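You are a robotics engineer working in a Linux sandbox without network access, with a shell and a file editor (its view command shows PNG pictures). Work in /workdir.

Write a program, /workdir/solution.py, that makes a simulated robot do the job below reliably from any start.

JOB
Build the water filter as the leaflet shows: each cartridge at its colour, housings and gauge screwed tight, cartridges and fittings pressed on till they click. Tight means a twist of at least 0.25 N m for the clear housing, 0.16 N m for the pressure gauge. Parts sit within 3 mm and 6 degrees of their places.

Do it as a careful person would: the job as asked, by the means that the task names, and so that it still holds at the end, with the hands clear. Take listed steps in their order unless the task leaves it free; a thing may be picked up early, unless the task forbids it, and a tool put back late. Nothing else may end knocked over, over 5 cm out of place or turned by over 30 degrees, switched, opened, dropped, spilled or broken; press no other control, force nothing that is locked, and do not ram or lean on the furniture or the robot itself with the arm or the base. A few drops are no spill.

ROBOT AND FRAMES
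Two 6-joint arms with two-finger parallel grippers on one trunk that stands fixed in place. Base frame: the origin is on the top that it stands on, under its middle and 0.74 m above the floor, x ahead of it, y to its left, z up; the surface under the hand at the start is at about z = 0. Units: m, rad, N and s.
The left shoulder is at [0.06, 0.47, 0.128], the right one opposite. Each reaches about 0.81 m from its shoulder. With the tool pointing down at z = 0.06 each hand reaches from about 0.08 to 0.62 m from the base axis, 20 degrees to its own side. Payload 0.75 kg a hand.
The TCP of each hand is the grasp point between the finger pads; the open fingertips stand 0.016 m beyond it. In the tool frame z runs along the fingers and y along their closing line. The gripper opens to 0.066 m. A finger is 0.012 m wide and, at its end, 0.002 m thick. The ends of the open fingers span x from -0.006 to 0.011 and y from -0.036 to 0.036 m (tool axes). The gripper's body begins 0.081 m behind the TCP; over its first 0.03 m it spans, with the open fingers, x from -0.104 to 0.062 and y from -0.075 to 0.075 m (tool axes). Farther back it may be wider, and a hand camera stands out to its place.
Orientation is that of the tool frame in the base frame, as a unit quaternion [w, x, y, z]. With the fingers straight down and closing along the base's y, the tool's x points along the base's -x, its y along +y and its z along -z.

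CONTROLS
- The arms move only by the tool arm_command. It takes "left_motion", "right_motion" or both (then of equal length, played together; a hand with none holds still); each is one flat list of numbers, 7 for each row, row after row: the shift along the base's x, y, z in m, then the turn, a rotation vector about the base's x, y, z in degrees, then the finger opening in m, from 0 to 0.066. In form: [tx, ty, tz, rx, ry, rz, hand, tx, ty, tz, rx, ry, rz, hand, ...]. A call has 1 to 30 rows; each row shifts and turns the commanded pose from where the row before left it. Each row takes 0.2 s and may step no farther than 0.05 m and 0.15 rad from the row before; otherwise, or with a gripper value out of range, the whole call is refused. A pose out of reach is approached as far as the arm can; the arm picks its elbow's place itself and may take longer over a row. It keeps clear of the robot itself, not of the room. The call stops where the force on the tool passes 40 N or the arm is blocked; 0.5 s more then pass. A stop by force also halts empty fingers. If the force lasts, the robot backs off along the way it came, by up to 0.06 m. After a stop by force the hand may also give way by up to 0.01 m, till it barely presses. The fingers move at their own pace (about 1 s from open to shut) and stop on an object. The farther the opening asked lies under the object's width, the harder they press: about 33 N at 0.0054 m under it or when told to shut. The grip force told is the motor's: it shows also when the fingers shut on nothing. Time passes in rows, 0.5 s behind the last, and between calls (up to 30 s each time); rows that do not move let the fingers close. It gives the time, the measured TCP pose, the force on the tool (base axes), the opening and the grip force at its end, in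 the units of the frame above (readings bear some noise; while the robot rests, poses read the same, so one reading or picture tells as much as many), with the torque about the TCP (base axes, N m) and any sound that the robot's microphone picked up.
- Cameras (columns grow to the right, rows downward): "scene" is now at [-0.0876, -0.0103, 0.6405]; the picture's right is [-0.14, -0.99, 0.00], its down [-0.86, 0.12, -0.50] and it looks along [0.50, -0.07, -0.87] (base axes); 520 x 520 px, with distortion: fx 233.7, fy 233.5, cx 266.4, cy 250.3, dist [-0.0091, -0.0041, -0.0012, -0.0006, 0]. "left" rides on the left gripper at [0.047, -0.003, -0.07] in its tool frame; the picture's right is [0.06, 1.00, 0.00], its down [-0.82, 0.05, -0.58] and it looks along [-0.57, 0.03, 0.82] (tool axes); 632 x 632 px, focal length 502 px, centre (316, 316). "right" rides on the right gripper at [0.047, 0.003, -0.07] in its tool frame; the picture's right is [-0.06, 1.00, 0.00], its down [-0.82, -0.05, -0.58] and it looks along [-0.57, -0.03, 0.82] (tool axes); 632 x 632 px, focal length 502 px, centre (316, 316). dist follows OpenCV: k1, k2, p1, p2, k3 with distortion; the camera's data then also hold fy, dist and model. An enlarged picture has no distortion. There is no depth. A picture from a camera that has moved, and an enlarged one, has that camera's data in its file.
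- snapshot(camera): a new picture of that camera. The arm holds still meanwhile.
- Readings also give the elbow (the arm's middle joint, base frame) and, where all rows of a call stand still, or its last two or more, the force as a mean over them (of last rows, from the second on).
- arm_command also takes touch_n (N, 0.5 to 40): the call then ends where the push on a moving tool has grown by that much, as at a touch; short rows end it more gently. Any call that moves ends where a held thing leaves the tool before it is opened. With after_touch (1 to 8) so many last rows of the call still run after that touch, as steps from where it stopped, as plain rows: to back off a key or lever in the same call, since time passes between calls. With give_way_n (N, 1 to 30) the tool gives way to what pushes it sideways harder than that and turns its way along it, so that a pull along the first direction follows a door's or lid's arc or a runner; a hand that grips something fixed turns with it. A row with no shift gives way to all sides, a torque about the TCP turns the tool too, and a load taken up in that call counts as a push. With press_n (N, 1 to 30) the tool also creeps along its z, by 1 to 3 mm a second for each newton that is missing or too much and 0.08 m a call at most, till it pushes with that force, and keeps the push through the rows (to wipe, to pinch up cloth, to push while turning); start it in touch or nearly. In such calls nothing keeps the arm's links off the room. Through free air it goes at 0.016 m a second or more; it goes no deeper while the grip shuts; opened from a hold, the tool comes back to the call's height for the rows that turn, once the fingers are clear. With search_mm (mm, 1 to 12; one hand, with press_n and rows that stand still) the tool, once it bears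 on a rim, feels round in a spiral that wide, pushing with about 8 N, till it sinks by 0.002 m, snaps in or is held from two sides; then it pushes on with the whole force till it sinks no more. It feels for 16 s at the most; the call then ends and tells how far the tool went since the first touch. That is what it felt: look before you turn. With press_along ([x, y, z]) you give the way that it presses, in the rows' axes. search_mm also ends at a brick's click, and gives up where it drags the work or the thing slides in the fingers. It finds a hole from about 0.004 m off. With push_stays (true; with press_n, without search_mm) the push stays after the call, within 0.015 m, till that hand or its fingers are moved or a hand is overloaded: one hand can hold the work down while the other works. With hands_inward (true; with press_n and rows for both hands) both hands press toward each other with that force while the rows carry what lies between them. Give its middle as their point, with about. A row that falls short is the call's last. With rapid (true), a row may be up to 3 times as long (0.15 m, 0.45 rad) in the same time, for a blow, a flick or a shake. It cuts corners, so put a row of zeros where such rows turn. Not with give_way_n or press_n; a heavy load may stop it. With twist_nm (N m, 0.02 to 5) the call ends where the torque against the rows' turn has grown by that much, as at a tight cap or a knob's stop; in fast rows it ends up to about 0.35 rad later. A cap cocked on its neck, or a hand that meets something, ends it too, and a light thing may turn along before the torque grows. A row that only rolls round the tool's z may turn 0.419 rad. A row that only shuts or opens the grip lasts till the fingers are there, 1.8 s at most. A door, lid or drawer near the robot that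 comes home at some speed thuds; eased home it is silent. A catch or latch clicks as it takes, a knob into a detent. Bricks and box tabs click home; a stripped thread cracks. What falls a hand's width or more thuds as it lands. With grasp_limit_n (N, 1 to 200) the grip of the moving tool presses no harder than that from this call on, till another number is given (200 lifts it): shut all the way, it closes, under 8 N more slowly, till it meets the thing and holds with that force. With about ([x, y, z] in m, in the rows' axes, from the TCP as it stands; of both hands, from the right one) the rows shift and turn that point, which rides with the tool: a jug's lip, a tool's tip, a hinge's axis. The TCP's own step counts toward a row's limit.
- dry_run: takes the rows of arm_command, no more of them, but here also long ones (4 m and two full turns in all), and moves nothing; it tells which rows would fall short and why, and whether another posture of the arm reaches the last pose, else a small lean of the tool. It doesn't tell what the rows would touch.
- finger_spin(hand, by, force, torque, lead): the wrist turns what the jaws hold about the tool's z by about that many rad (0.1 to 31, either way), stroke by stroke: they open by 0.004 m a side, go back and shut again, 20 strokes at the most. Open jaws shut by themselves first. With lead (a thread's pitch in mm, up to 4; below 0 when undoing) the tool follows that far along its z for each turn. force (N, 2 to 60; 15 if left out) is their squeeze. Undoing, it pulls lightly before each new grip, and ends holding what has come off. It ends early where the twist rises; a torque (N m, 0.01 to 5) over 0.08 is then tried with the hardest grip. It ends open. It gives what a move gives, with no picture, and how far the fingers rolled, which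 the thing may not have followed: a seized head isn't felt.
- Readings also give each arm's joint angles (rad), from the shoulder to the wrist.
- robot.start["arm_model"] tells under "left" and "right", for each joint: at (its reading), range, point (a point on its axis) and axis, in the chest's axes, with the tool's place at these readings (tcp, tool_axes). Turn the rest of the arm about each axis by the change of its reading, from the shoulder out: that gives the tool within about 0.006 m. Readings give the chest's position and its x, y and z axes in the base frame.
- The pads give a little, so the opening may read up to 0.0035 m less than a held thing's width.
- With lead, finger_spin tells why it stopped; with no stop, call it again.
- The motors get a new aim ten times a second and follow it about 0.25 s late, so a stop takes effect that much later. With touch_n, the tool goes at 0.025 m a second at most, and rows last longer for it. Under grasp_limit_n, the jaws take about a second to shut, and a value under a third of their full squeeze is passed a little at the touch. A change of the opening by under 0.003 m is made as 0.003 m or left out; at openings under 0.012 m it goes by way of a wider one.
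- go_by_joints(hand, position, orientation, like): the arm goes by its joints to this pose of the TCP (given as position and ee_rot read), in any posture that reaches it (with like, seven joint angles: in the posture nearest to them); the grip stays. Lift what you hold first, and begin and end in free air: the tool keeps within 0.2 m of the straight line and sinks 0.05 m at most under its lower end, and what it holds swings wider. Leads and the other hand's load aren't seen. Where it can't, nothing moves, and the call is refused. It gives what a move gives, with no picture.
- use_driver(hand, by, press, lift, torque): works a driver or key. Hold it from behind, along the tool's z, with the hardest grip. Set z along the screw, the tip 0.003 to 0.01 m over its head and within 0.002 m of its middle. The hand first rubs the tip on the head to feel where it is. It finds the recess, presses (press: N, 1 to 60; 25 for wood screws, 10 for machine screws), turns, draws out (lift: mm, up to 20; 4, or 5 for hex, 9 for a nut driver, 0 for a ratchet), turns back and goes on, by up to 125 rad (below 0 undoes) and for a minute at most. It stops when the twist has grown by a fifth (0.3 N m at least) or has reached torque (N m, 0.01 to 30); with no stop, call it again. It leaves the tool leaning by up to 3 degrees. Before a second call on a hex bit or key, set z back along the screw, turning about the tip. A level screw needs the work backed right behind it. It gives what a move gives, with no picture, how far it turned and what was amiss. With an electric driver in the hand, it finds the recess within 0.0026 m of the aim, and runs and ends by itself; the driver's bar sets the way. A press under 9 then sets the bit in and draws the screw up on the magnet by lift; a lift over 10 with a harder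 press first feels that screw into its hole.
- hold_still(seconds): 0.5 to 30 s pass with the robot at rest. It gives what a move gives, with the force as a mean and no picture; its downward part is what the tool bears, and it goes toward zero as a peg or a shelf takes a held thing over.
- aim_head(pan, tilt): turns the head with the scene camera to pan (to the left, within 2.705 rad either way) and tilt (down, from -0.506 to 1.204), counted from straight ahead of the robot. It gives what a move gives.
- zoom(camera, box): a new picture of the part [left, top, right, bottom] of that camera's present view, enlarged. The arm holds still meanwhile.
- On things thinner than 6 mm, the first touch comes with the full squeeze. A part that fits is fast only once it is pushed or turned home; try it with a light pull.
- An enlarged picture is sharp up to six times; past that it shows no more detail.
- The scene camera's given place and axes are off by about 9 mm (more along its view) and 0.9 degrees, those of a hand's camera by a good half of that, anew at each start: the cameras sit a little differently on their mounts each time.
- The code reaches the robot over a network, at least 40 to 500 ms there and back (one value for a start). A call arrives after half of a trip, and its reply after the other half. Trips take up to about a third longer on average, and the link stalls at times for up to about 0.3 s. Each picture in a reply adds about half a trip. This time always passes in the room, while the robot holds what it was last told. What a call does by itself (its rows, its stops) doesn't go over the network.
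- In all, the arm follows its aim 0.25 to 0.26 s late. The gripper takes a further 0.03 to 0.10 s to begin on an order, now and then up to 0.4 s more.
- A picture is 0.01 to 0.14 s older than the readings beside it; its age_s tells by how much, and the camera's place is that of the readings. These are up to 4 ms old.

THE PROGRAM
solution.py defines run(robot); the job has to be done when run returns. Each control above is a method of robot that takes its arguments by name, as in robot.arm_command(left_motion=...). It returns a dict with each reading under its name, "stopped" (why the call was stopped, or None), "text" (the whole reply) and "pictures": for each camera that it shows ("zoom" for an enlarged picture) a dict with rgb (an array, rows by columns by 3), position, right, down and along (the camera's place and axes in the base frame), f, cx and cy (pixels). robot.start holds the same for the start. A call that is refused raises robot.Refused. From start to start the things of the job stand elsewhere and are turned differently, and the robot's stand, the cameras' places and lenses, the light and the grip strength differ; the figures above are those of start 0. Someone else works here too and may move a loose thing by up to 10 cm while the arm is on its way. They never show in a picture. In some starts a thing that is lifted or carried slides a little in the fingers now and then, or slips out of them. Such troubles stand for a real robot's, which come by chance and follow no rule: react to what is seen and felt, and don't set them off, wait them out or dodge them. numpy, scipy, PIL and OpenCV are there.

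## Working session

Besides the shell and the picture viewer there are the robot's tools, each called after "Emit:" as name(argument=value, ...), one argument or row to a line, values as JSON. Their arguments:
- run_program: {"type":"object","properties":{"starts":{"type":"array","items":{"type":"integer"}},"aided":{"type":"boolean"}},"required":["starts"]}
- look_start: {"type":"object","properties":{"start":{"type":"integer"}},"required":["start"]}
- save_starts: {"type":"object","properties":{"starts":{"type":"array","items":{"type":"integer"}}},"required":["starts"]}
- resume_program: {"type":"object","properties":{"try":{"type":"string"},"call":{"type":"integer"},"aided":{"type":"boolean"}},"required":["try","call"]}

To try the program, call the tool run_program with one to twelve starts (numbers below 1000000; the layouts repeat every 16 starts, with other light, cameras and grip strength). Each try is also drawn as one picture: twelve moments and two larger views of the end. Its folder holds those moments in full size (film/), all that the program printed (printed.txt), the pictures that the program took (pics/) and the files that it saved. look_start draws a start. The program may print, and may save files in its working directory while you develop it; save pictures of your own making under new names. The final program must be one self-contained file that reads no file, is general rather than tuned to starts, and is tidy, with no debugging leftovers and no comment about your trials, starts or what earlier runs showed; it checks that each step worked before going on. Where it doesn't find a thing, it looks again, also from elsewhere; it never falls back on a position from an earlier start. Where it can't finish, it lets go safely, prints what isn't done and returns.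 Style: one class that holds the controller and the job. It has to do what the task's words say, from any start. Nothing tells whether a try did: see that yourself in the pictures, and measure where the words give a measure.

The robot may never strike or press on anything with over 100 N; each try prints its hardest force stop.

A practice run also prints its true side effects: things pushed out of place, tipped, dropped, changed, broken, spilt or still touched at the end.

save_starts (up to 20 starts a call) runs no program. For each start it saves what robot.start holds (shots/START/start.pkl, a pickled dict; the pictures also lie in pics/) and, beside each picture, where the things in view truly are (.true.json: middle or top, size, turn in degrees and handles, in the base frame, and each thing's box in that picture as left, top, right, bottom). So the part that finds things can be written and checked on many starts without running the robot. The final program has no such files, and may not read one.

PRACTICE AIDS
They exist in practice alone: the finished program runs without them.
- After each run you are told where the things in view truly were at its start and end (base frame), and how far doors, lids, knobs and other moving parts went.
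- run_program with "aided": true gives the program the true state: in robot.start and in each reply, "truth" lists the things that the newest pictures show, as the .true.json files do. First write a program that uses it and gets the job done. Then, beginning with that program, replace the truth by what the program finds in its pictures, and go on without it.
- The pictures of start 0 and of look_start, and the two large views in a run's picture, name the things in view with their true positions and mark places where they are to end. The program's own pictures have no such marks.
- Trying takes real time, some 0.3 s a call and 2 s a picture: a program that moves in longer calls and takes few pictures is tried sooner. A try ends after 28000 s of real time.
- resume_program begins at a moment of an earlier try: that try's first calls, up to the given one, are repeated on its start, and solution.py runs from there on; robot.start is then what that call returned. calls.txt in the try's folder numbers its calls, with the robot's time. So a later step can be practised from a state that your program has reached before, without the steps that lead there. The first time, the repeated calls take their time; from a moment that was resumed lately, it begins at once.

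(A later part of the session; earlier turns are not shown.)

```bash
cd /workdir; cat src/e_seeing.py
```

```text
    # ------------------------------------------------------------ seeing with the hands

    @staticmethod
    def camera_pose(arm, view, errors):
        """Where a hand's camera truly was, given the errors of the joints, its mount and the arm's stand."""
        true = SimpleNamespace(side=arm.side, stand=nudged(arm.told.stand, errors[2]))
        return forward(true, view.joints + errors[0]) @ view.mount @ nudged(np.eye(4), errors[1])

    def mount_view(self, arm, view):
        """Places a hand's view by the arm's calibration and masks the fingers out."""
        view.T, fingers = self.camera_pose(arm, view, arm.errors), np.zeros_like(view.open)
        tool = forward(arm, view.joints + arm.errors[0])
        for side in (-1, 1):
            points = finger_points(view.width, side, 9)
            cover(fingers, project(view, place(tool, points[points[:, 2] > -0.045])))
        view.open = 1 - cv2.dilate(fingers, np.ones((15, 15), 'u1'))
        return develop(view)

    def look(self, arm):
        """A view from the hand at rest."""
        self.wait(arm, 2)
        view = make_view(self.call('snapshot', camera=arm.hand)['pictures'][arm.hand], arm.wood)
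        arm.wood = view.wood
        view.joints, view.width = inverse(arm.told, self.read(arm)), self.width(arm)
        view.mount = inv(self.read(arm)) @ view.T
        return self.mount_view(arm, view)

    def viewpoints(self, arm, targets, yaws, tilts, heights):
        """The safe tool poses, at these heights, from which the hand's camera looks at one of the targets."""
        index, yaw, tilt, height = grid(range(len(targets)), rad(yaws), rad(tilts), heights).T
        target = np.array(targets)[index.astype(int)]
        T = tool_pose(target, bearing(arm, target) + yaw, tilt)
        eye, along = place(T, CAMERA)[:, 0], T[:, :3, :3] @ CAMERA_AXIS
        T = shifted(T, target - eye - along * ((2 * target[:, 2] - eye[:, 2] - height) / along[:, 2])[:, None])
        T = T[reaches(arm, T) & (norm(T[:, :2, 3], axis=1) > 0.17)]
        return T[self.clearance(arm, T, hand_points(WIDEST)) > 0.028]

    def look_from(self, arm, T):
        arm.opening = WIDEST
        self.travel(arm, T)
        return self.look(arm)

    def register(self, view, shift, tilt):
        """Where the base shows in a view whose camera is only roughly placed."""
        T, _ = search(view, BASE, self.base, [2.5 * shift, 2.5 * shift, 0, 0, 0, 2 * tilt])
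        return refine(view, BASE, T, [shift] * 3 + [tilt] * 3, widths=(14, 10, 6, 4, 2))

    def adjust(self, arm, views, fingers=None):
        """Fits an arm's errors so that its views show the base and the fingers where they are; gives the good views."""
        views = [view for view in views if view.quality > max(0.22, 0.6 * max(other.quality for other in views))]
        if not views:
            return views
        spreads = np.array([[0.02, 0.01, 0.01, 0.04, 0.04, 0.04], [0.005] * 3 + [0.008] * 3,
                            [0.02, 0.02, 0.005, 0.005, 0.005, 0.03]])
        stack = SimpleNamespace(joints=np.array([view.joints for view in views]), mount=views[0].mount)

        def misfits(x):
            errors = x.reshape(3, 6) * spreads
            own = misfit(views[0], fingers, np.eye(4), stack.mount @ nudged(np.eye(4), errors[1])) if fingers else []
            return np.concatenate([x, own, *(misfit(view, view.matches, self.base, camera)
                                             for view, camera in zip(views, self.camera_pose(arm, stack, errors)))])

        x = (arm.errors / spreads).ravel()
        for scale in (20, 0.7):
            x = least_squares(misfits, x, loss='soft_l1', f_scale=scale, max_nfev=15).x
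        arm.errors = x.reshape(3, 6) * spreads
        arm.stand = nudged(arm.told.stand, arm.errors[2])
        return views

    @staticmethod
    def find_fingers(views):
        """The fingers' edges in the mean of several views, where all else is blurred; they tell how the camera sits."""
        view = develop(SimpleNamespace(**{**vars(views[0]), 'T': views[0].mount, 'open': np.ones_like(views[0].open),
                                          'rgb': sum(view.rgb.astype('f4') for view in views) / len(views)}))
        fits = [fit(view, FINGERS, pose(shift * Z), [[0.016, 0.016, 0.005, 0, 0, 0]], [0.003] * 3 + [0.008] * 3)
                for shift in np.linspace(-0.018, 0.018, 5)]
        T, quality = max(fits, key=lambda item: item[1])
        return match(view, FINGERS, T, 2) if quality > 0.35 else None

    def calibrate(self, arm):
        """Views the base from very different postures to learn where the arm's tool and camera truly are."""
        targets = origin(self.base) + 0.04 * Z - arm.side * np.outer([0, 0.07, 0.14], Y)
        poses = self.viewpoints(arm, targets, [0, 30, -30, 60, -60, 90, -90, 120, -120],
                                [0, 15, -20], [0.26, 0.22, 0.18])
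        postures, picked = inverse(arm, poses) * [3, 3, 3, 1.5, 1.5, 0.7], [0]
        while len(picked) < 24:
            picked.append(norm(postures[:, None] - postures[picked], axis=2).min(1).argmax())
        views = []

        def take_in(view, T):
            view.plain.quality = edge_score(view, edges_of(view, BASE, T), T, 1)
            view.plain.matches = match(view, BASE, T, 2)

        for first, *rest in (picked[:12], picked[12:]):
            for i in [first, *sorted(rest, key=lambda i: abs(postures[i, 5]))]:
                with suppress(Setback):
                    view = self.look_from(arm, poses[i])
                    take_in(view, self.register(view, 0.02, 0.05))
                    views.append(view.plain)
                    self.adjust(arm, views)
            fingers = len(views) > 7 and self.find_fingers(views)
            if fingers and len(self.adjust(arm, views, fingers)) > 3:
                for _ in range(2):
                    for view in (self.mount_view(arm, view) for view in views):
                        T, _ = fit(view, BASE, self.base, [[0.004, 0.004, 0, 0, 0, 0]], [0.002] * 3 + [0.005] * 3)
                        take_in(view, T)
                    trusted = self.adjust(arm, views, fingers)
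                if len(trusted) > 6:
                    return
        raise Setback(f'the {arm.hand} camera does not see the base and the fingers well enough')

    def assembly(self):
        """A model of the base with the parts that are finished on it."""
        done = [part for part in self.parts if part.done]
        whole = model(np.vstack([BASE.shape, *(moved(inv(self.base) @ part.T, part.model.shape) for part in done)]),
                      [], sum((part.model.rims for part in done), BASE.rims), BASE.lines)
        return whole, self.shapes(*done)

    def base_in(self, view):
        """The base as this view has it, which takes up what the calibration leaves."""
        whole, others = self.assembly()
        hidden = np.zeros_like(view.open)
        for part in (arm.load for arm in self.arms if arm.load):
            if part.kind == 'ring':
                hidden[view.tints['red'] > 0.3] = 1
            else:
                hidden |= silhouette(view, moved(part.T, part.model.shape))
        view.open = view.open * (1 - cv2.dilate(hidden, np.ones((5, 5), 'u1')))
        if shown(view, whole, self.base, others) < 35:
            return self.base
        T, quality = fit(view, whole, self.base, [[0.004, 0.004, 0, 0, 0, 0], [0.015, 0.015, 0, 0, 0, 0.045]],
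                         [0.002, 0.002, 0.001, 0.002, 0.002, 0.005], others=others)
        return T if quality > 0.3 else self.base

    # ------------------------------------------------------------ seeing from the head

    def scene_view(self, box):
        view = make_view(self.call('zoom', camera='scene', box=[float(edge) for edge in box])['pictures']['zoom'])
        view.T = self.scene_fix @ view.T
        return develop(view)

    def find_base(self):
        """Finds the base, which from then on fixes the frame, and the leaflet."""
        for pan, tilt in [(0, 1.05), (0.15, 0.95), (-0.15, 1.15)]:
            self.call('aim_head', pan=pan, tilt=tilt)
            wide = develop(make_view(self.call('snapshot', camera='scene')['pictures']['scene']))
            self.base = self.search_base(wide)
            middle = project(wide, origin(self.base) + 0.04 * Z)[0]
            self.base_box = [*middle - 0.29 * wide.f, *middle + 0.29 * wide.f]
            view = self.scene_view(self.base_box)
            seen = self.register(view, 0.008, 0.016)
            if edge_score(view, edges_of(view, BASE, seen), seen, 1) > 0.35:
                break
        else:
            raise Setback('the base is not in sight')
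        self.base = spun(pose(origin(seen) * [1, 1, 0]), heading(seen[:3, 0]))
        self.scene_fix = self.base @ inv(seen)
        wide.T = self.scene_fix @ wide.T
        corners = project(wide, np.array([[0.2, 0.57, 0], [0.2, -0.57, 0], [0.7, 0, 0.13], [-0.02, 0, 0]]))
        (left, _), (right, _), (_, top), (_, bottom) = corners.clip(0, len(wide.open))
        self.tiles = [[x, top, x + bottom - top, bottom] for x in (left, right - bottom + top)]
        view = self.scene_view(self.tiles[0])
        poses = nudged(self.base, grid(np.arange(0.1, 0.3, 0.003), np.arange(-0.05, 0.25, 0.003), *[[0]] * 4))
        self.leaflet = poses[colour_score(view, LEAFLET, poses).argmax()]

    @staticmethod
    def search_base(view):
        poses = nudged(np.eye(4), grid(np.arange(0.1, 0.6, 0.01), np.arange(-0.3, 0.3, 0.01), [0], [0], [0],
                                       rad(np.arange(-30, 31, 6))))
        return search(view, BASE, poses[colour_score(view, BASE, poses).argmax()], [0.02, 0.02, 0, 0, 0, 0.08])[0]

    def follow_base(self):
        """Notes where the base has been pushed to, with the parts on it."""
        self.park_all()
        whole, others = self.assembly()
        T, quality = fit(self.scene_view(self.base_box), whole, self.base,
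                         [[0.004, 0.004, 0, 0, 0, 0.02], [0.1, 0.1, 0, 0, 0, 0.3]],
                         [0.003, 0.003, 0, 0, 0, 0.015], others=others)
        if quality > 0.3:
            for part in self.parts:
                if part.seat:
                    part.T = T @ inv(self.base) @ part.T
            self.base = T

    def missing(self):
        return [kind for kind in PARTS
                if sum(p.kind == kind for p in self.parts) < sum(step.kind == kind for step in STEPS)]

    def occupant(self, seat):
        return next((part for part in self.parts if part.seat is seat), None)

    def still_there(self, part, views):
        """Whether a view shows the part at its place, or none could show it."""
        others = self.shapes(part)
        shares = [shown(view, part.model, part.T, others) / len(edges_of(view, part.model, part.T)[0])
                  for view in views]
        if max(shares) < 0.4:
            return True
        _, quality = search(views[int(np.argmax(shares))], part.model, part.T, [0.01, 0.01, 0, 0, 0, 0], others=others)
        return quality > (0.25 if part.model.round else 0.05)

    def lose(self, part):
        """Forgets a part, to be looked for anew."""
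        self.parts = self.others(part)
        self.last_places = [place(part.T, part.model.skin).mean(0) * [1, 1, 0], *self.last_places[:1]]

    def explained(self, view, plate=('white', 'grey')):
        """A copy of a view without the colours of the known parts, and without these colours of the base."""
        view = SimpleNamespace(**{**vars(view), 'tints': dict(view.tints)})
        explain(view, [place(self.base, grid([-0.07, 0.07], [-0.19, 0.19], [0, 0.033])),
                       *map(skin, moved(self.base, BASE.shape))], plate)
        explain(view, map(skin, np.vstack([MAST[:2], self.shapes()])))
        return view

    def detect(self, views, barred=()):
        """Adds the missing parts that these views show standing on the top, away from the barred places; gives them."""
        views, known = [self.explained(view) for view in views], len(self.parts)
        free = (self.gaps(SPOTS + 0.02 * Z) > 0.008) & (SPOTS[..., 1] > self.base[1, 3] - BENCH)
        for kind in self.missing():
            spots = np.where(free[..., None], SPOTS + REST_HEIGHT * Z * (kind == 'ring'), np.nan)
            found = [item for view in views for item in spot(view, PARTS[kind], spots, 5, self.shapes())]
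            for T, quality in sorted(found, key=lambda item: -item[1]):
                taken = any(norm((T - other)[:2, 3]) <= 0.025 for other in [*barred, *(part.T for part in self.parts)])
                if quality > 0.3 and kind in self.missing() and not taken:
                    self.parts.append(new_part(kind, T))
                    for view in views:
                        explain(view, map(skin, moved(T, PARTS[kind].shape)))
        return self.parts[known:]

    def suspects(self, views, backdrops):
        """The likeliest places where these views show a thing that is not accounted for."""
        spots = SPOTS + 2 * PLATE[2] * Z * (gap_to_box(SPOTS + 0.01 * Z, self.base, PLATE) < 0)[..., None]
        found = [item for view, backdrop in zip(views, backdrops)
                 for item in oddities(self.explained(view, ['grey' if backdrop else 'odd']), spots, backdrop)
                 if self.gaps(item[1] + 0.015 * Z) > 0.004 and (backdrop or item[1][1] > self.base[1, 3] - BENCH)]
        return [near for _, near in sorted(found, key=lambda item: -item[0])[:4]]

    def candidates(self, view, near):
        """The ways, with their merits, in which a hand's view may show a missing part near this place:
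        standing, fallen or on its seat."""
        edge = gap_to_box(near * [1, 1, 0] + PLATE[2] * Z, self.base, PLATE)[0]
        beside, upon = self.explained(view, ['wood', 'odd']), self.explained(view, ['wood'])
        for kind in self.missing():
            looks = PARTS[kind]
            possible = [edge > -0.7 * looks.radius, edge < 0.8 * looks.radius, edge > 0 and kind == 'ring']
            floors = itertools.compress([(0, beside), (2 * PLATE[2], upon), (REST_HEIGHT, beside)], possible)
            for (floor, sight), rest in itertools.product(floors, looks.rests if self.backdrops else looks.rests[:1]):
                T, quality = settle_in(sight, looks, shifted(rest, [*near[:2], floor]), self.around())
                T, uneven = read_end(sight, looks, T)
                if self.gaps(place(T, looks.skin)).min() > -0.007:
                    doubt = 2 * max(uneven - 0.05, 0) * (abs(T[2, 2]) > 0.95)
                    yield merit(sight, looks, T, quality) - doubt, new_part(kind, T)
            for seat in STEPS:
                part = new_part(kind, self.base @ seat.T, seat)
                if seat.kind == kind and not self.occupant(seat) and norm(origin(part.T)[:2] - near[:2]) < 0.04:
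                    quality = self.view_seat(upon, part)
                    yield merit(upon, looks, part.T, quality) + 0.1, part

    def identify(self, view, near):
        """Adds the missing part that a hand's view shows near this place; a second view decides between ways to lie."""
        def second_opinion(part):
            spreads = freedom(part.model, part.T)
            again = fit(other, part.model, part.T, [[0.01, 0.01, 0, 0, 0, 4 * spreads[5]]],
                        spreads, others=self.around())
            return merit(other, part.model, *again)

        found = [(worth, part) for worth, part in self.candidates(view, near) if worth > 0.62]
        unclear = found and np.ptp([lean(part.T) for _, part in found]) > rad(10)
        if unclear and (other := self.look_over(near + 0.01 * Z)):
            found = [(worth + second_opinion(part), part) for worth, part in found]
        if found:
            self.parts.append(max(found, key=lambda item: item[0])[1])

    def examine(self, near, doubtful=None):
        """Looks for the missing parts at and round a place; a doubtful part there must show itself anew."""
        view = self.look_over(near + (doubtful.model.height / 2 if doubtful else 0.01) * Z)
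        if view:
            self.parts = self.others(doubtful)
            self.identify(view, near)
        if view and self.missing():
            standing = self.detect([view])
            self.parts = self.others(*standing)
            for other in [origin(part.T) for part in standing] + self.suspects([view], [None]):
                self.identify(view, other)

    def look_over(self, target):
        """A steep view of a place from a hand that gets there, and from a new side each time."""
        options = [(0.1 * rank + 10 * T[2, :3] @ CAMERA_AXIS + 0.5 * (arm.side * target[1] > 0)
                    + 20 * sum(norm(origin(T - old)) < 0.05 for old in self.vantages), arm, T)
                   for arm in self.arms
                   for rank, T in enumerate(self.viewpoints(arm, [target], [0, 70, -70], [-15, 5, 25], [0.24, 0.2]))]
        for _, arm, T in sorted(options, key=lambda option: option[0])[:4]:
            self.vantages.append(T)
            with suppress(Setback):
                self.park(self.arms[arm.side < 0])
                return self.look_from(arm, T)
        return None

    def survey(self, *wanted):
        """Brings the places of the loose parts up to date. The hands check what the head has newly found,
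        and search the whole top for a wanted part that it does not see."""
        views = [self.scene_view(box) for box in self.tiles]
        for part in self.parts:
            if not part.seat and not self.still_there(part, views):
                self.lose(part)
        checked = []
        while self.missing() and len(checked) < 5 and (found := self.detect(views, checked)):
            for part in found:
                if self.backdrops or not part.model.round:
                    checked.append(part.T)
                    self.examine(place(part.T, part.model.skin).mean(0) * [1, 1, 0], part)
        suspects = self.suspects(views, self.backdrops) if self.missing() else []
        for near in self.last_places + suspects + 2 * self.last_places[:1]:
            if self.missing():
                self.examine(near)
        eye = origin(views[0].T) * [1, 1, 0]
        hidden = [(origin(p.T) + 0.15 * (origin(p.T) - eye)) * [1, 1, 0] for p in self.parts if p.model.height > 0.05]
        for near in hidden + list(grid([0.12, 0.3, 0.48], [-0.42, -0.14, 0.14, 0.42], [0])):
            if set(self.missing()) & set(wanted):
                self.examine(near)
        self.backdrops = self.backdrops or [view.plain for view in views]
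        self.park_all()

    # ------------------------------------------------------------ seeing a part from close by

    def around(self, *skipped):
        return np.vstack([self.shapes(*skipped), moved(self.base, BASE.shape)])

    def locate(self, view, part):
        """Finds a part near its known place."""
        others, spreads = self.around(part), freedom(part.model, part.T)
        T, quality = search(view, part.model, part.T, [0.014, 0.014, 0, 0, 0, 5 * spreads[5]], others=others)
        if quality < (0.1 if lean(part.T) > rad(15) else 0.2):
            self.lose(part)
            raise Setback(f'the {part.kind} is not where it was')
        T = refine(view, part.model, T, spreads, others=others)
        part.T, _ = read_end(view, part.model, T)
        if part.T is not T:
            raise Setback(f'the {part.kind} lies the other way round')

    def check_hold(self, arm, view):
        """Finds how the load lies in the fingers now."""
        self.check_grip(arm)
        part, tool = arm.load, self.tool(arm)
        T, spin = tool @ arm.hold, int(part.kind == 'elbow')
        ahead = np.cross(tool[:3, 1], T[:3, 2])
        frame = pose(place(tool, np.array([PAD, 0, 0.01]))[0], np.c_[ahead, np.cross(T[:3, 2], ahead), T[:3, 2]])
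        ring = part.kind == 'ring'
        ranges = [[0.0015, 0.001, 0.002, 0, 0, 0], [0.0015, 0.001, 0.008, 0, 0, 0],
                  [0.004, 0.001, 0.004, 0, 0.1, 0] if ring else [0.0015, 0.001, 0.008, 0, 0.1, 0.1 * spin],
                  [0.002, 0.001, 0.004, 0, 0.1 if spin else 0.4, 0.6 * spin],
                  [0.004, 0, 0.3 * part.model.height, 0, 0.15, 0]]
        T, quality = fit(view, part.model if spin else part.model.core, T, ranges,
                         [0.001, 0.0007, 0.002, 0.03 if ring else 0.005, 0.02, 0.05 * spin], frame)
        if quality < 0.1:
            raise Setback(f'the {part.kind} does not lie in the fingers as it should')
        arm.hold, part.T = inv(tool) @ T, T

    def view_seat(self, view, part):
        """Finds how a part sits on its seat; tells how well the view shows it there."""
        home, spin = self.base_in(view) @ part.seat.T, 0 if part.model.round else 1
        if part.kind == 'ring':
            way, tilt, offset, height = grid(YAWS, rad([0, 8, 16, 22, 28, 34, 42, 52]), [0, 0.003, 0.006, 0.01, 0.016],
                                             np.arange(0, 0.026, 0.003)).T
            low = np.c_[np.cos(way), np.sin(way), 0 * way]
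            poses = nudged(home, np.c_[low * offset[:, None] + np.outer(height, Z), np.cross(Z, low) * tilt[:, None]])
            poses = poses[(height > 0.028 * np.sin(tilt) - 0.002) & (offset < 0.001 + 0.02 * tilt)]
            others, edges = self.around(part), edges_of(view, part.model, home)
            rough = edge_scores(view, edges, poses, 4) + colour_score(view, part.model, poses)
            fits = [refine(view, part.model, T, [0.002, 0.002, 0.003, 0.1, 0.1, 0], others=others, widths=(10, 6, 3, 2))
                    for T in poses[np.argsort(-rough)[:24:4]]]
            fits = [refine(view, part.model, home, [0.0004] * 3 + [0.005] * 3, others=others, widths=(6, 3, 2))] + [
                T for T in fits if place(inv(home) @ T, circle(0.028))[:, 2].min() > -0.003]
            qualities = [score(view, part.model, T[None], others=others)[0] + 0.12 * (T is fits[0]) for T in fits]
            T, quality = fits[int(np.argmax(qualities))], max(qualities)
        else:
            T, quality = fit(view, part.model, shifted(home, 0.006 * Z),
                             [[aside, aside, 0.009, 0, 0, 0.4 * spin] for aside in (0.001, 0.006)],
                             [0.0003, 0.0003, 0.004, 0.003, 0.003, 0.05 * spin], others=self.around(part))
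        part.T = self.base @ part.seat.T @ inv(home) @ T
        return quality

    def inspect(self, arm, part):
        """Looks at a part on its seat, from above if need be; gives its pose in the seat's frame."""
        if self.view_seat(self.look(arm), part) < 0.2:
            view = self.look_over(origin(part.T) + part.model.height / 2 * Z)
            if not view or self.view_seat(view, part) < 0.15:
                if not part.fast:
                    self.lose(part)
                    raise Setback(f'the {part.kind} is not on its seat')
                part.T = self.base @ part.seat.T
        return inv(self.base @ part.seat.T) @ part.T
```

```bash
cd /workdir; cat src/d_arm.py src/f_planning.py
```

```text
# ---------------------------------------------------------------- the robot at work

class Setback(Exception):
    """A step did not go as planned."""


FAILURES = (Setback, ValueError)    # a fit or a plan that has nothing to work on raises ValueError


class FilterBuilder:
    def __init__(self, robot):
        self.robot = robot
        self.reading = dict(robot.start)
        self.arms = [self.new_arm('left', -1), self.new_arm('right', 1)]
        self.scene_fix = np.eye(4)
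        self.tiles = self.base_box = self.base = self.leaflet = None
        self.parts, self.last_places, self.vantages, self.backdrops = [], [], [], []
        self.clicked, self.vain_searches = False, 0

    def new_arm(self, hand, side):
        """An arm's state: `told` is the arm as its readings have it, `errors` its calibration, `shunned` the poses
        that have failed it, `hold` its load's pose in the tool frame and `source` where that came from."""
        stand = pose([0.06, -0.47 * side, 0.128])
        arm = SimpleNamespace(hand=hand, side=side, stand=stand, told=SimpleNamespace(side=side, stand=stand),
                              errors=np.zeros((3, 6)), opening=WIDEST, parked=False, wood=None, shunned=[],
                              load=None, grip=None, hold=None, source=None)
        self.forget_aim(arm)
        return arm

    # ------------------------------------------------------------ moving

    def call(self, control, **arguments):
        try:
            reply = getattr(self.robot, control)(**arguments)
        except self.robot.Refused as refusal:
            raise Setback(f'{control} was refused: {refusal}') from refusal
        self.reading.update(reply)
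        return reply

    def read(self, arm):
        return pose(self.reading[arm.hand + '_position'],
                    Rotation.from_quat(np.roll(self.reading[arm.hand + '_ee_rot'], -1)).as_matrix())

    def joints(self, arm):
        return inverse(arm.told, self.read(arm)) + arm.errors[0]

    def tool(self, arm):
        return forward(arm, self.joints(arm))

    def width(self, arm):
        return self.reading[arm.hand + '_grip_width']

    def forget_aim(self, arm):
        arm.aim, arm.bias = self.read(arm), np.zeros(6)

    def send(self, arm, rows, **options):
        """Plays rows. A stop or a short row leaves the robot's aim where the hand is, and a press shifts it there."""
        arm.parked = False
        for i in range(0, len(rows), 30):
            reply = self.call('arm_command', **{arm.hand + '_motion': np.ravel(rows[i:i + 30]).tolist()}, **options)
            self.listen(arm, reply['text'].partition('heard:')[2].partition('\n')[0])
            stopped = reply['stopped'] or ('out of reach' if 'out of reach' in reply['text'] else None)
            if stopped:
                self.forget_aim(arm)
                return stopped
        if 'press_n' in options:
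            arm.aim = pose(origin(self.read(arm)), arm.aim[:3, :3])
        return None

    def listen(self, arm, heard):
        """Notes a click; a pop tells that the push fit under the hand has come undone."""
        for sound in re.findall('snap|click|pop', heard):
            self.clicked = sound != 'pop'
            for part in self.parts if sound == 'pop' else []:
                if part.kind not in ('ring', *THREADS) and norm((part.T - self.tool(arm))[:2, 3]) < 0.035:
                    part.fast = part.done = False

    def wait(self, arm, rows=1, **options):
        return self.send(arm, [[0] * 6 + [arm.opening]] * rows, **options)

    def fingers(self, arm, opening):
        arm.opening = opening
        self.wait(arm)

    def press(self, arm, force, sway=0.0, **options):
        """Presses straight down and eases off again. With sway the hand circles toward its shoulder under the load,
        which frees a part that binds on its guide."""
        rows = [[0] * 6 + [arm.opening]] * 12
        if sway:
            loop = circle(sway, count=12) @ about(Z, bearing(arm, origin(arm.aim))).T
            rows += [[*shift, 0, 0, 0, arm.opening] for shift in np.roll(loop, -1, 0) - loop]
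        self.send(arm, rows, press_n=force, press_along=[0, 0, -1], **options)
        if force > 5:
            self.wait(arm, 5, press_n=3, press_along=[0, 0, -1])

    def roll(self, arm, angle, step=0.41, **options):
        """Turns the wrist alone, clockwise seen from behind; tells why it stopped early, if it did."""
        count = 1 + int(abs(angle) / step)
        row = [0, 0, 0, *np.degrees(arm.aim[:3, 2] * angle / count), arm.opening]
        arm.aim = spun(arm.aim, angle)
        return self.send(arm, [row] * count, **options)

    def twist(self, arm):
        return -self.read(arm)[:3, 2] @ self.reading[arm.hand + '_wrist_torque']

    def lag(self, arm):
        return inverse(arm.told, arm.aim) - inverse(arm.told, self.read(arm))

    def move(self, arm, *goals, step=0.04, tries=3):
        """Moves through the goals, leading each joint by its sag and by its friction play. The sag in reach keeps
        its length, so its angles grow as the arm straightens."""
        path = joint_path(arm, self.joints(arm), goals, step)
        bends = np.sin(np.clip(path[:, 2] - arm.errors[0, 2] + arm.bias[2] / 2 - CRANK, 0.12, np.pi / 2))
        biases = arm.bias + np.outer(np.minimum(bends[0] / bends[1:], 2) - 1, arm.bias[2] * FOLDING)
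        lag, aims = self.lag(arm), [arm.aim]
        for q, way, bias in zip(path[1:], np.diff(path, axis=0), biases):
            lag = lag + (bias + np.sign(way) * PLAY - lag) * ramp(abs(way), 0, rad(0.06)) ** 2
            aims.append(forward(arm.told, q - arm.errors[0] + lag))
        arm.aim, arm.bias = aims[-1], biases[-1]
        stopped = self.send(arm, [[*row, arm.opening] for row in rows_through(np.array(aims), step)])
        if stopped and tries and ('out of reach' in stopped or 'left the tool' in stopped and not arm.load):
            nearest = norm(inverse(arm, np.array(goals)) - self.joints(arm), axis=1).argmin()
            self.move(arm, *goals[nearest:], step=step, tries=tries - 1)
            return
        if stopped:
            if 'left the tool' not in stopped:
                arm.shunned.append(goals[-1])
            raise Setback(f'the {arm.hand} arm stopped: {stopped}')
        lag = self.lag(arm)
        arm.bias = np.clip(arm.bias, lag - PLAY, lag + PLAY)
        if step <= 0.008:
            sliding = (self.joints(arm) - path[0]) * np.sign(way) > rad(0.15)
            arm.bias[sliding] = (lag - np.sign(way) * PLAY)[sliding]

    def settle(self, arm, goal, aside=0.001, upright=0.0012, tries=10):
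        """Brings the load's foot, or else the fingertips, to where the goal has them; gives the error that is left.
        Small errors are trimmed by the elbow and the wrist alone, which have the least play."""
        point, errors = origin(arm.hold) if arm.load else FINGERTIPS, []
        while True:
            q = self.joints(arm)
            points = place(forward(arm, q + 1e-4 * np.eye(7, 6)), point)[:, 0]
            errors.append(error := points[6] - place(goal, point)[0])
            leeway = max(len(errors) / 4, 1)
            stuck = len(errors) > 2 and norm(error) > 0.0025 and norm(error - errors[-3]) < 0.001
            if (norm(error[:2]) < leeway * aside and abs(error[2]) < leeway * upright or len(errors) > tries
                    or stuck or self.reading[arm.hand + '_ft_force'][2] > 7 and error[2] > upright):
                return error
            slopes, first = (points[2:5] - points[6]).T / 1e-4, int(abs(error[2]) < 0.7 * upright)
            trim = 0.9 * np.linalg.solve(slopes[:3 - first, first:], error[:3 - first])
            if norm(error) > 0.008 or norm(trim) > rad(4) or lean(inv(goal) @ self.tool(arm)) > rad(2.5):
                self.move(arm, goal, step=0.004)
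            else:
                q[2 + first:5] -= trim
                self.move(arm, forward(arm, q), step=0.003)

    # ------------------------------------------------------------ planning

    def shapes(self, *skipped):
        return np.vstack([np.zeros((0, 9))] + [moved(part.T, part.model.shape) for part in self.others(*skipped)])

    def others(self, *skipped):
        return [part for part in self.parts if not any(part is other for other in skipped)]

    def gaps(self, points, *skipped):
        """Each point's distance from the room and its things, up to 0.03 m; the top and the plate count as farther."""
        flat = points.reshape(-1, 3)
        x, y, z = place(inv(self.leaflet), flat).T
        board = np.max([0.8 * (LEAFLET_SLOPE * z - x), -y - 0.03, y - LEAFLET_WIDTH], 0)
        plate = gap_to_box(flat, self.base, PLATE) + 0.013 * ramp(z - 2 * PLATE[2], -0.002, 0)
        gap = np.min([z + 0.013, SILL - x, board, plate], 0).clip(None, 0.03)
        for shape in [MAST, *(moved(arm.stand, TURRET) for arm in self.arms),
                      *np.split(moved(self.base, BASE.shape), [3, 6, 9]),
                      *(moved(part.T, part.model.shape) for part in self.others(*skipped))]:
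            ends, margin = shape[:, :6].reshape(-1, 3), shape[:, 6:8].max() + 0.03
            near = np.flatnonzero(z < ends[:, 2].max() + 0.035)
            near = near[((flat[near] > ends.min(0) - margin) & (flat[near] < ends.max(0) + margin)).all(1)]
            gap[near] = np.minimum(gap[near], gap_to_shape(flat[near], shape))
        return gap.reshape(points.shape[:-1])

    def clearance(self, arm, poses, points, *skipped):
        """For each tool pose, how near these points of the tool and the arm's links come to anything."""
        elbow = elbow_of(arm, inverse(arm, poses))
        links = np.concatenate([np.linspace(0.3 * origin(arm.stand) + 0.7 * elbow, elbow, 2, axis=-2),
                                np.linspace(elbow, wrist_of(poses), 6, axis=-2)], -2)
        links = [links + 0.035 * way for way in (-Z, X, -X, Y, -Y)]
        return self.gaps(np.concatenate([place(poses, points), *links], -2), *skipped).min(-1)

    def travel(self, arm, goal):
        """Goes to the goal by the shortest of several ways that keeps the arm and its load clear."""
        start, q = self.tool(arm), self.joints(arm)
        points = hand_points(max(arm.opening, self.width(arm)))
        if arm.load:
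            points = np.vstack([points, place(arm.hold, arm.load.model.skin), place(arm.hold, circle(0.012))])

        def rising(T, height):
            return [drawn_in(arm, shifted(T, rise * Z)) for rise in np.linspace(0, height - T[2, 3], 4)[1:]
                    if rise > 0.002]

        def route(height, detour):
            up, down = rising(start, height), [*rising(goal, height)[::-1], goal]
            middle = forward(arm, (inverse(arm, [start, *up][-1]) + inverse(arm, down[0])) / 2)
            legs = [up, [drawn_in(arm, shifted(middle, detour)), down[0]], down[1:]]
            poses = forward(arm, joint_path(arm, q, sum(legs, []), 0.018))
            steps = np.diff(origin(poses), axis=0)
            gap = self.clearance(arm, poses, points, arm.load)
            risk = ((0.03 - np.minimum(gap[1:], gap[:-1])) / 0.008) ** 2 @ norm(steps[:, :2], axis=1)
            barred = gap.min() < min(gap[0], gap[-1], 0.008) - 0.002 or not reaches(arm, poses[len(poses) // 2])
            return norm(steps, axis=1).sum() + risk + 10 * barred + 8 * (1 - reaches(arm, poses).mean()), legs

        heights = np.arange(min(start[2, 3], goal[2, 3]), 0.37, 0.03)
        cost, legs = min((route(height, 0 * Z) for height in heights), key=lambda item: item[0])
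        if cost > 10:
            cost, legs = min((route(height, detour) for height in heights[::2] for detour in circle(0.09, 0.03)),
                             key=lambda item: item[0])
        if cost > 10 or not reaches(arm, goal):
            arm.shunned.append(goal)
            raise Setback(f'the {arm.hand} arm has no clear way')
        for leg in filter(None, legs):
            self.move(arm, *leg)

    def park(self, arm):
        if not arm.parked:
            self.travel(arm, self.parking(arm))
            arm.parked = True

    def park_all(self):
        for arm in self.arms:
            self.park(arm)

    @staticmethod
    def parking(arm):
        return tool_pose([0.24, -0.5 * arm.side, 0.27], 0)

    def burdens(self, arm, part, grasps, opening, standoffs, lift):
        """What each tool pose at a part costs, with its way in and out and a lift; infinite where it is barred."""
        way = np.array([backed(grasps, share * standoffs[:, None]) for share in (0, 0.5, 1)])
        able = reaches(arm, way[::2]).all(0) & reaches(arm, shifted(grasps, lift * Z))
        palm = place(grasps[able], PALM)
        able[able] = np.minimum(palm[..., 2], gap_to_box(palm, self.base, PLATE)).min(-1) > 0.006
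        way, hand = way[:, able], hand_points(opening)
        gap = self.clearance(arm, way, hand, part).min(0)
        costs, q = np.full(able.shape, np.inf), inverse(arm, way[0])
        posture = 0.4 * ramp(stretch(arm, way[0]), 0.57, 0.6)
        posture += 3 * ramp(q[:, 4], rad(35), rad(15)) + 0.06 * q[:, 5] ** 2
        posture += 8 * ramp(gap_to_shape(place(way[0], hand), moved(arm.stand, TURRET)).min(-1), 0.04, 0.015)
        costs[able] = np.where(gap > 0.002, (ramp(gap, 0.016, 0) * 3.2) ** 2 + posture, np.inf)
        for T in arm.shunned:
            costs += 4 * ramp(norm(place(grasps, PALM) - place(T, PALM), axis=-1).mean(-1), 0.09, 0.03)
        return costs

    def grasp_costs(self, arm, part, T, lift=0.015):
        """The cost of every grasp of a part that stands at T, by grip and yaw."""
        return self.burdens(arm, part, T @ part.model.grasps, part.model.opening, part.model.standoffs, lift)

    @staticmethod
    def pairings(model, taking, giving):
        """Costs by grip, yaw of the grasp, and the part's turn from taking to giving."""
        return np.stack([model.costs + taking + np.roll(giving, -k, 1) for k in range(len(YAWS))], -1)

    def free_spots(self, part):
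        """Places on the top in front of or beside the base with room all round."""
        spots = grid(np.arange(0.14, self.base[0, 3] + 0.07, 0.04), np.arange(-0.44, 0.45, 0.04), [0])
        room = self.gaps(spots[:, None] + np.vstack([circle(r, 0.018, 12) for r in (0.01, 0.04)]), part).min(1)
        ahead = abs(spots[:, 1]) < spots[:, 0] + 0.1
        return spots[ahead & (room > 0.015) & (gap_to_box(spots, self.base, PLATE) > 0.06)]

    def plan(self, seat):
        """The best next carry toward filling the seat: straight to it, or to a spot where it can be taken anew."""
        parts = [part for part in self.parts if part.kind == seat.kind and not part.seat]
        self.vain_searches = 0 if parts else self.vain_searches + 1
        if not parts:
            raise Setback(f'no loose {seat.kind} is in sight')
        if all(lean(part.T) > rad(15) for part in parts):
            return self.plan_righting(parts[0])
        parts = [part for part in parts if lean(part.T) <= rad(15)]
        model, T, plans = parts[0].model, self.base @ seat.T, []
        dropped = seat.entry + 0.008 if seat.kind == 'ring' else 0
        steep = np.where(abs(model.tilts) > model.steepest, np.inf, 0)[:, None]
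        giving = [self.grasp_costs(arm, parts[0], shifted(T, dropped * Z), seat.entry + HOVER - dropped) + steep
                  for arm in self.arms]
        takers = [(part, arm, self.grasp_costs(arm, part, part.T)) for part in parts for arm in self.arms]

        def offer(part, arm, costs, target, seat):
            grip, yaw, spin = np.unravel_index(costs.argmin(), costs.shape)
            plans.append(SimpleNamespace(cost=costs.min(), part=part, arm=arm, seat=seat,
                                         target=spun(target, YAWS[spin]), grip=grip_of(model, grip, yaw)))

        keyed = 0 if model.round else np.where(YAWS == 0, 0, np.inf)
        for part, arm, taking in takers:
            offer(part, arm, self.pairings(model, taking, giving[arm.side > 0]) + keyed, T, seat)
        if min(plan.cost for plan in plans) > RELAY_COST + 1 and seat.kind != 'ring':
            takers = sorted(takers, key=lambda item: self.pairings(model, item[2], np.zeros_like(item[2])).min())[:2]
            for spot in sorted(self.free_spots(parts[0]), key=lambda spot: norm(spot - origin(T)))[:30]:
                there = [self.grasp_costs(arm, takers[0][0], pose(spot)) for arm in self.arms]
                onward = np.min([self.pairings(model, b, a).min((0, 1)) for a, b in zip(there, giving)], 0)
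                onward = RELAY_COST + (onward.min() if model.round else onward)
                for part, arm, taking in takers:
                    offer(part, arm, self.pairings(model, taking, there[arm.side > 0]) + onward, pose(spot), None)
        best = min(plans, key=lambda plan: plan.cost)
        if np.isinf(best.cost):
            raise Setback(f'no grasp brings the {seat.kind} to its place')
        return best

    def plan_righting(self, part):
        """The best carry that stands a fallen part up, or else lays it so that the next carry can."""
        model, grips, options = part.model, list(fallen_grips(part.model, part.T)), []
        tipping = 0.55 * np.arctan(2 * model.shape[0, 6] / model.height)
        for arm, grip in itertools.product(self.arms, grips):
            taking = self.burdens(arm, part, (part.T @ grip.T)[None, None], grip.opening,
                                  np.array([grip.standoff]), 0.02).item()
            for tilt in RIGHTING_TILTS if np.isfinite(taking) else []:
                T = tool_pose(0 * Z, 0, tilt) @ inv(grip.T)
                T = shifted(T, -np.r_[place(T, model.waist * Z)[0, :2], place(T, model.skin)[:, 2].min()])
                miss = abs(lean(T) - lean(model.rests))
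                stands = miss[0] < tipping
                if stands or miss.min() < rad(10):
                    outlook = 4 * miss[0] / tipping if stands else 14 + 20 * (T[2, 2] < -0.9) + 10 * miss.min()
                    options.append((taking + outlook + tilt ** 2 + grip.cost, arm, grip, T))
        spots = self.free_spots(part)
        frames = spun(pose(spots)[:, None], YAWS)
        standoffs, tilted = np.full(len(spots), 0.06), backed(tool_pose(0.015 * Z, 0, rad(45)), 0.007)
        onward = [self.burdens(arm, part, frames @ tilted, WIDEST, standoffs, 0.02) for arm in self.arms]
        onward = np.min(onward, 0).clip(None, 20)
        best = SimpleNamespace(cost=np.inf)
        for bound, arm, grip, T in sorted(options, key=lambda option: option[0]):
            if bound > best.cost - 2:
                break
            costs = bound + self.burdens(arm, part, frames @ T @ grip.T, grip.opening, standoffs, 0.03)
            costs += 3 * norm(spots - origin(part.T), axis=1)[:, None]
            if lean(T) > tipping:
                costs += np.roll(onward, -round(heading(-T[:3, 2]) / YAWS[1]), 1)
            if costs.min(initial=np.inf) < best.cost:
                best = SimpleNamespace(cost=costs.min(), part=part, arm=arm, seat=None, grip=grip,
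                                       target=frames[np.unravel_index(costs.argmin(), costs.shape)] @ T)
        if np.isinf(best.cost):
            self.lose(part)
            raise Setback(f'no hand can pick up the fallen {part.kind}')
        return best

    def plan_turning(self, part):
        """The arm, the upright grasp and the pose to come from for screwing a part that stands on its thread."""
        options = []
        for arm, tips, tilt in itertools.product(self.arms, THREADS[part.kind].tips, rad([0, 2, 4, 6, 8])):
            yaw = bearing(arm, origin(part.T))
            grasp = backed(tool_pose(origin(part.T) + (tips + 0.008) * Z, yaw, tilt), TIP - 0.008)
            standoff = part.model.height - tips + 0.024
            starts = backed(tool_pose(origin(grasp), yaw, rad(np.arange(0, 41, 8))), standoff)
            sweep = self.gaps(place(spun(grasp, YAWS), hand_points(part.model.width + SLACK, 9)), part).min()
            if reaches(arm, grasp) and reaches(arm, starts).any() and sweep > 0.002:
                cost = 0.5 * np.degrees(tilt) - 10 * tips + 6 * ramp(sweep, 0.009, 0.002) + stretch(arm, grasp)
                start = starts[np.argmax(stretch(arm, starts) < REACH - 0.004)]
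                options.append((cost, arm, inv(part.T) @ grasp, inv(part.T) @ start))
        if not options:
            raise Setback(f'no hand can turn the {part.kind}')
        return min(options, key=lambda option: option[0])[1:]

    def plan_push(self, part, point, opening, yaw_costs=0):
        """The arm and the tool pose that put the fingertips on this point from above."""
        tilts = TILTS[:7, None]
        poses = backed(tool_pose(point, YAWS, tilts), TIP) @ pose(-PAD * X)
        costs = np.array([self.burdens(arm, part, shifted(poses, 0.02 * Z), opening, np.full(len(tilts), 0.04), 0)
                          + (tilts / 0.2) ** 2 + yaw_costs for arm in self.arms])
        if np.isinf(costs.min()):
            raise Setback(f'no hand can push the {part.kind} home')
        side, tilt, yaw = np.unravel_index(costs.argmin(), costs.shape)
        return self.arms[side], poses[tilt, yaw]
```

```bash
cd /workdir; cat src/g_job.py
```

```text
    # ------------------------------------------------------------ handling

    def close_in(self, arm, start, goal):
        """Goes from start to goal in ever slower stages; gives the error that is left."""
        way = forward(arm, joint_path(arm, inverse(arm, start), [goal], 0.001))
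        self.move(arm, way[len(way) // 8], way[-min(17, len(way) // 2)])
        self.move(arm, way[-5], step=0.006)
        return self.settle(arm, goal, aside=0.0015)

    def approach(self, arm, part, grasp, start, opening):
        """Brings the open fingers round a part by sight; grasp and start are tool poses in the part's frame."""
        arm.opening = opening
        for _ in range(3):
            self.travel(arm, drawn_in(arm, part.T @ start))
            before = origin(part.T)
            self.locate(self.look(arm), part)
            if norm(origin(part.T) - before) < 0.008:
                break
        if norm(self.close_in(arm, drawn_in(arm, part.T @ start), part.T @ grasp)) > 0.005:
            arm.shunned.append(part.T @ grasp)
            self.move(arm, drawn_in(arm, part.T @ start))
            raise Setback(f'the fingers did not get round the {part.kind}')

    def holds(self, arm, width):
        return -0.005 < self.width(arm) - width < 0.004 and self.width(arm) > 0.003

    def check_grip(self, arm):
        if not self.holds(arm, arm.grip.width):
            raise Setback(f'the {arm.load.kind} is not in the fingers')

    def take(self, arm, part, grip):
        self.approach(arm, part, grip.T, backed(grip.T, grip.standoff), grip.opening)
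        self.fingers(arm, 0)
        arm.load, arm.grip, arm.source, arm.hold = part, grip, part.T, inv(self.tool(arm)) @ part.T
        arm.hold[1, 3] = inv(grip.T)[1, 3]
        self.vantages = []
        self.check_grip(arm)

    def carry(self, arm, target, height):
        """Brings the load to this height over the target and looks at it there; gives the view."""
        for _ in range(3):
            goal = drawn_in(arm, shifted(target, height * Z) @ inv(arm.hold))
            self.travel(arm, goal)
            view, expected = self.look(arm), place(self.tool(arm) @ arm.hold, arm.load.model.skin)
            self.check_hold(arm, view)
            slid = norm(place(arm.load.T, arm.load.model.skin) - expected, axis=1).max() > 0.007
            if not slid and (self.tool(arm) - goal)[2, 3] > -0.009:
                break
        return view

    def lower(self, arm, target, height, **tolerances):
        """Lowers the load till its foot is at this height over the target; gives the error that is left."""
        goal = shifted(target, height * Z) @ inv(arm.hold)
        if self.tool(arm)[2, 3] > goal[2, 3] + 0.007:
            self.move(arm, shifted(goal, 0.004 * Z), step=0.006)
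        return self.settle(arm, goal, **tolerances)

    def withdraw(self, arm, start, distance):
        """Lifts the load, or draws the empty hand back along its fingers, slowly till it has come free."""
        way = Z if arm.load else -start[:3, 2]
        for _ in range(4):
            self.move(arm, drawn_in(arm, shifted(start, 0.015 * way)), step=0.006)
            if (origin(self.tool(arm)) - origin(start)) @ way > 0.009:
                break
        if distance:
            self.move(arm, drawn_in(arm, shifted(start, distance * way)))

    def release(self, arm):
        part, grasp = arm.load, self.tool(arm)
        part.T, arm.load = grasp @ arm.hold, None
        self.fingers(arm, arm.grip.opening)
        self.withdraw(arm, grasp, arm.grip.standoff)

    def set_down(self, arm, target):
        """Sets the load down from over the target."""
        part = arm.load
        self.lower(arm, target, 0.005, aside=0.004, upright=0.002)
        self.press(arm, 1.5)
        self.release(arm)
        part.T = shifted(target, (part.T - target)[:3, 3] * [1, 1, 0])

    def lay_down(self, arm, target):
        """Lifts the load, turns it as the target has it and leaves it there, to be looked for anew."""
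        part, lift = arm.load, 0.025 + 0.3 * arm.load.model.height
        self.withdraw(arm, self.tool(arm), lift)
        self.travel(arm, drawn_in(arm, shifted(target, lift * Z) @ inv(arm.hold)))
        self.set_down(arm, target)
        self.lose(part)

    # ------------------------------------------------------------ mounting

    def mount(self, arm, seat, target):
        """Sets the load on its seat and lets go of it."""
        part, on_base = arm.load, inv(self.base) @ target
        for spiral in (3, 4, 5):
            view = self.carry(arm, self.base @ on_base, seat.entry + HOVER + 0.022 * (seat.kind == 'ring'))
            target = self.base_in(view) @ on_base
            try:
                if self.insert(arm, seat, target, spiral):
                    part.seat = seat
            finally:
                if not part.seat:
                    depth = seat.entry - (inv(target) @ self.tool(arm) @ arm.hold)[2, 3]
                    self.withdraw(arm, self.tool(arm), max(depth, 0) + HOVER)
            if part.seat:
                self.release(arm)
                self.judge(arm, part)
                return
        raise Setback(f'the {seat.kind} does not go onto its seat')

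    def insert(self, arm, seat, target, spiral):
        """Lowers the load onto its guide and tells whether it went on. Push fits are pressed home at once, but
        for the spout, which may have turned in the fingers and cannot be turned back once it has clicked."""
        self.lower(arm, target, seat.entry + 0.003, aside=0.0008)
        self.check_grip(arm)
        if seat.kind == 'ring':
            self.lower(arm, target, seat.entry + 0.0005, aside=0.0004, tries=4)
            return True
        if seat.kind == 'housing':
            if self.lower(arm, target, seat.entry - 0.012, aside=0.003, upright=0.004, tries=2)[2] > 0.006:
                self.press(arm, 6, search_mm=6)
            if self.lower(arm, target, 0.018, upright=0.002)[2] > 0.008:
                return False
            self.press(arm, 3)
            return True
        for feel in ({}, {'search_mm': spiral}):
            self.press(arm, 5, **feel)
            if not self.clicked:
                self.check_hold(arm, self.look(arm))
            if self.clicked or (inv(target) @ arm.load.T)[2, 3] < min(seat.entry, 0.014) - 0.0025:
                if not self.clicked and seat.kind not in ('spout', *THREADS):
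                    self.press(arm, PUSH)
                return True
        return False

    def judge(self, arm, part):
        """Looks at a part on its seat and notes whether it is finished."""
        part.fast |= self.clicked
        T = self.inspect(arm, part)
        if part.kind == 'ring':
            part.done = T[2, 3] < 0.002 and lean(T) < rad(4)
        else:
            part.fast |= part.pushes > 5 and T[2, 3] < 0.003
            aligned = part.model.round or abs(heading(T[:3, 0])) < rad(4.5 if part.pushes else 3.5)
            part.done = part.fast and aligned and T[2, 3] < 0.004
        if part.done:
            part.T = spun(self.base @ part.seat.T, heading(T[:3, 0]))

    def stroke_ring(self, part):
        """Strokes a ring that hangs askew on its socket outward and down by its high side."""
        axis, opening = part.T[:3, 2], 0.048
        arm, goal = self.plan_push(part, origin(self.base @ part.seat.T) + 0.007 * Z, opening,
                                   12 * np.cos(YAWS - heading(axis)) ** 2)
        out = goal[:3, 1] * -np.sign(goal[:3, 1] @ axis)
        touch = origin(part.T) + 0.0245 * (out - out @ axis * axis) + 0.006 * axis
        first = shifted(goal, touch + 0.003 * Z - place(goal, FINGERTIPS)[0] - (opening / 2 + 0.001) * out)
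        self.reach_down(arm, first, opening)
        rim = shifted(goal, min(0.018, first[2, 3] - goal[2, 3] - 0.007) * Z + 0.001 * out)
        self.move(arm, shifted(first, -0.004 * Z), rim, step=0.003)
        self.settle(arm, goal, aside=0.002, upright=0.002, tries=3)
        self.withdraw(arm, goal, 0.06)
        self.judge(arm, part)

    def push_home(self, part):
        """Pushes a part down its seat with the fingertips."""
        arm, goal = self.plan_push(part, origin(part.T) + (part.model.height + 0.002) * Z, 0.004)
        self.reach_down(arm, goal, 0.004)
        self.press(arm, FINGERTIP_PUSH, sway=0.005)
        part.pushes += 1
        self.withdraw(arm, goal, 0.05)
        self.fingers(arm, part.model.opening)
        self.judge(arm, part)

    def align(self, part):
        """Grips a fitting on its seat, turns it the right way, and beyond if a click holds it, and presses it home.
        A loose one that needed much turning is first looked at again."""
        costs = np.array([part.model.costs + self.grasp_costs(arm, part, part.T, 0) for arm in self.arms])
        if np.isinf(costs.min()):
            raise Setback(f'no hand can take hold of the {part.kind}')
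        side, grip, yaw = np.unravel_index(costs.argmin(), costs.shape)
        arm = self.arms[side]
        self.take(arm, part, grip_of(part.model, grip, yaw))
        errors = []
        for share in (3 if part.fast else 1, 1, 1, 1):
            part.T = self.tool(arm) @ arm.hold
            errors.append(error := heading((inv(self.base @ part.seat.T) @ part.T)[:3, 0]))
            if abs(error) > rad(1):
                self.move(arm, spun(part.T, -np.clip(share * error, -0.4, 0.4)) @ inv(arm.hold), step=0.006)
        part.coaxed = abs(errors[0]) > rad(2.5) and not (part.fast or part.coaxed)
        if not part.coaxed:
            self.press(arm, PUSH)
            part.pushes += 1
        self.release(arm)
        self.judge(arm, part)

    def reach_down(self, arm, goal, opening):
        start, arm.opening = drawn_in(arm, backed(goal, 0.04)), opening
        self.travel(arm, start)
        self.close_in(arm, start, goal)

    def screw(self, part):
        """Screws a part tight, or first feels it onto its thread if it stands on the rim."""
        arm, grasp, start = self.plan_turning(part)
        on_rim = (inv(self.base @ part.seat.T) @ part.T)[2, 3] > 0.011
        self.approach(arm, part, grasp, start, part.model.opening)
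        part.coaxed = on_rim and not part.coaxed
        if part.coaxed:
            self.fingers(arm, 0)
            self.press(arm, 6, search_mm=3)
        in_hand = part.coaxed or self.turn_down(arm, part, part.T @ grasp)
        self.fingers(arm, part.model.opening)
        if not in_hand:
            self.withdraw(arm, self.tool(arm), norm(origin(start - grasp)) + 0.01)
            raise Setback(f'the fingers have lost their place round the {part.kind}')
        self.move(arm, drawn_in(arm, part.T @ start))
        self.judge(arm, part)

    def turn_down(self, arm, part, grasp):
        """Turns a part stroke by stroke till it is tight; tells whether the fingers have stayed round it."""
        self.fingers(arm, part.model.width + SLACK)
        for _ in range(6):
            self.roll(arm, -STROKE - arm.side * self.joints(arm)[5], twist_nm=0.3)
            if norm((self.tool(arm) - grasp)[:2, 3]) > 0.012:
                return False
            self.fingers(arm, 0)
            if not self.holds(arm, part.model.width):
                return False
            stopped = self.roll(arm, STROKE - 0.1 - arm.side * self.joints(arm)[5], step=0.09, twist_nm=0.2)
            part.fast = bool(stopped) and self.tighten(arm, THREADS[part.kind].twist)
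            self.fingers(arm, part.model.width + SLACK)
            if part.fast:
                break
            if stopped:
                self.move(arm, grasp)
        self.move(arm, grasp)
        return True

    def tighten(self, arm, twist):
        """Turns on in small steps; tells whether the wrist comes to bear this twist."""
        for _ in range(9):
            self.roll(arm, 0.025)
            if self.twist(arm) > twist:
                return True
        return False

    # ------------------------------------------------------------ the job

    def advance(self, seat):
        """Does the next thing that the seat needs."""
        self.clicked = False
        self.follow_base()
        if not self.occupant(seat):
            self.survey(seat.kind)
        part = self.occupant(seat)
        if part:
            finish = {'gauge': self.screw, 'housing': self.screw, 'ring': self.stroke_ring,
                      'elbow': self.align, 'spout': self.align}
            finish.get(part.kind, self.push_home)(part)
            return
        plan = self.plan(seat)
        self.take(plan.arm, plan.part, plan.grip)
        if lean(plan.part.T) > rad(15):
            self.lay_down(plan.arm, plan.target)
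            return
        self.withdraw(plan.arm, self.tool(plan.arm), 0)
        if plan.seat:
            self.mount(plan.arm, seat, plan.target)
        else:
            self.carry(plan.arm, plan.target, HOVER)
            self.set_down(plan.arm, plan.target)

    def filled(self, seat):
        return any(part.seat is seat and part.done for part in self.parts)

    def free_hands(self):
        """Puts back whatever a hand still holds."""
        for arm in self.arms:
            part = arm.load
            if part and not part.seat and self.width(arm) > 0.003:
                self.lay_down(arm, arm.source)
            elif part:
                self.release(arm)
                if not part.seat:
                    self.lose(part)

    def prepare(self):
        for arm in self.arms:
            self.move(arm, shifted(self.tool(arm), max(0.26 - self.tool(arm)[2, 3], 0) * Z), self.parking(arm))
            arm.parked = True
        self.find_base()
        self.detect([self.scene_view(box) for box in self.tiles])
        for arm in self.arms:
            self.calibrate(arm)
            self.park_all()
        self.parts = []
        self.survey(*PARTS)

    def ordered_steps(self):
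        """The leaflet's steps; of like parts, the hardest to reach comes first, while it has no neighbours."""
        def nearness(seat):
            return -min(norm(origin(self.base @ seat.T) - origin(arm.stand)) for arm in self.arms)

        return [seat for _, like in itertools.groupby(STEPS, lambda seat: seat.kind)
                for seat in sorted(like, key=nearness)]

    def assemble(self):
        """Works on the first unfinished step till none is left. After too many tries a part that is on its seat
        is left as it is, while an empty seat or a part that cannot be found ends the work."""
        steps = self.ordered_steps()
        tries = [0] * len(steps)
        while due := [i for i, seat in enumerate(steps) if not self.filled(seat)
                      and (tries[i] < PATIENCE or not self.occupant(seat))]:
            if tries[due[0]] == PATIENCE or self.vain_searches == SEARCHES:
                return
            tries[due[0]] += 1
            try:
                self.free_hands()
                self.advance(steps[due[0]])
            except FAILURES as failure:
                print(f'{steps[due[0]].kind}: {failure}')

    def build(self):
        try:
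            self.prepare()
            self.assemble()
        except FAILURES as failure:
            print(failure)
        for _ in range(3):
            with suppress(*FAILURES):
                self.free_hands()
                self.park_all()
        left = [seat.kind for seat in STEPS if not self.filled(seat)]
        print('Not done: ' + ', '.join(left) if left else 'The filter is built.')


def run(robot):
    FilterBuilder(robot).build()
```

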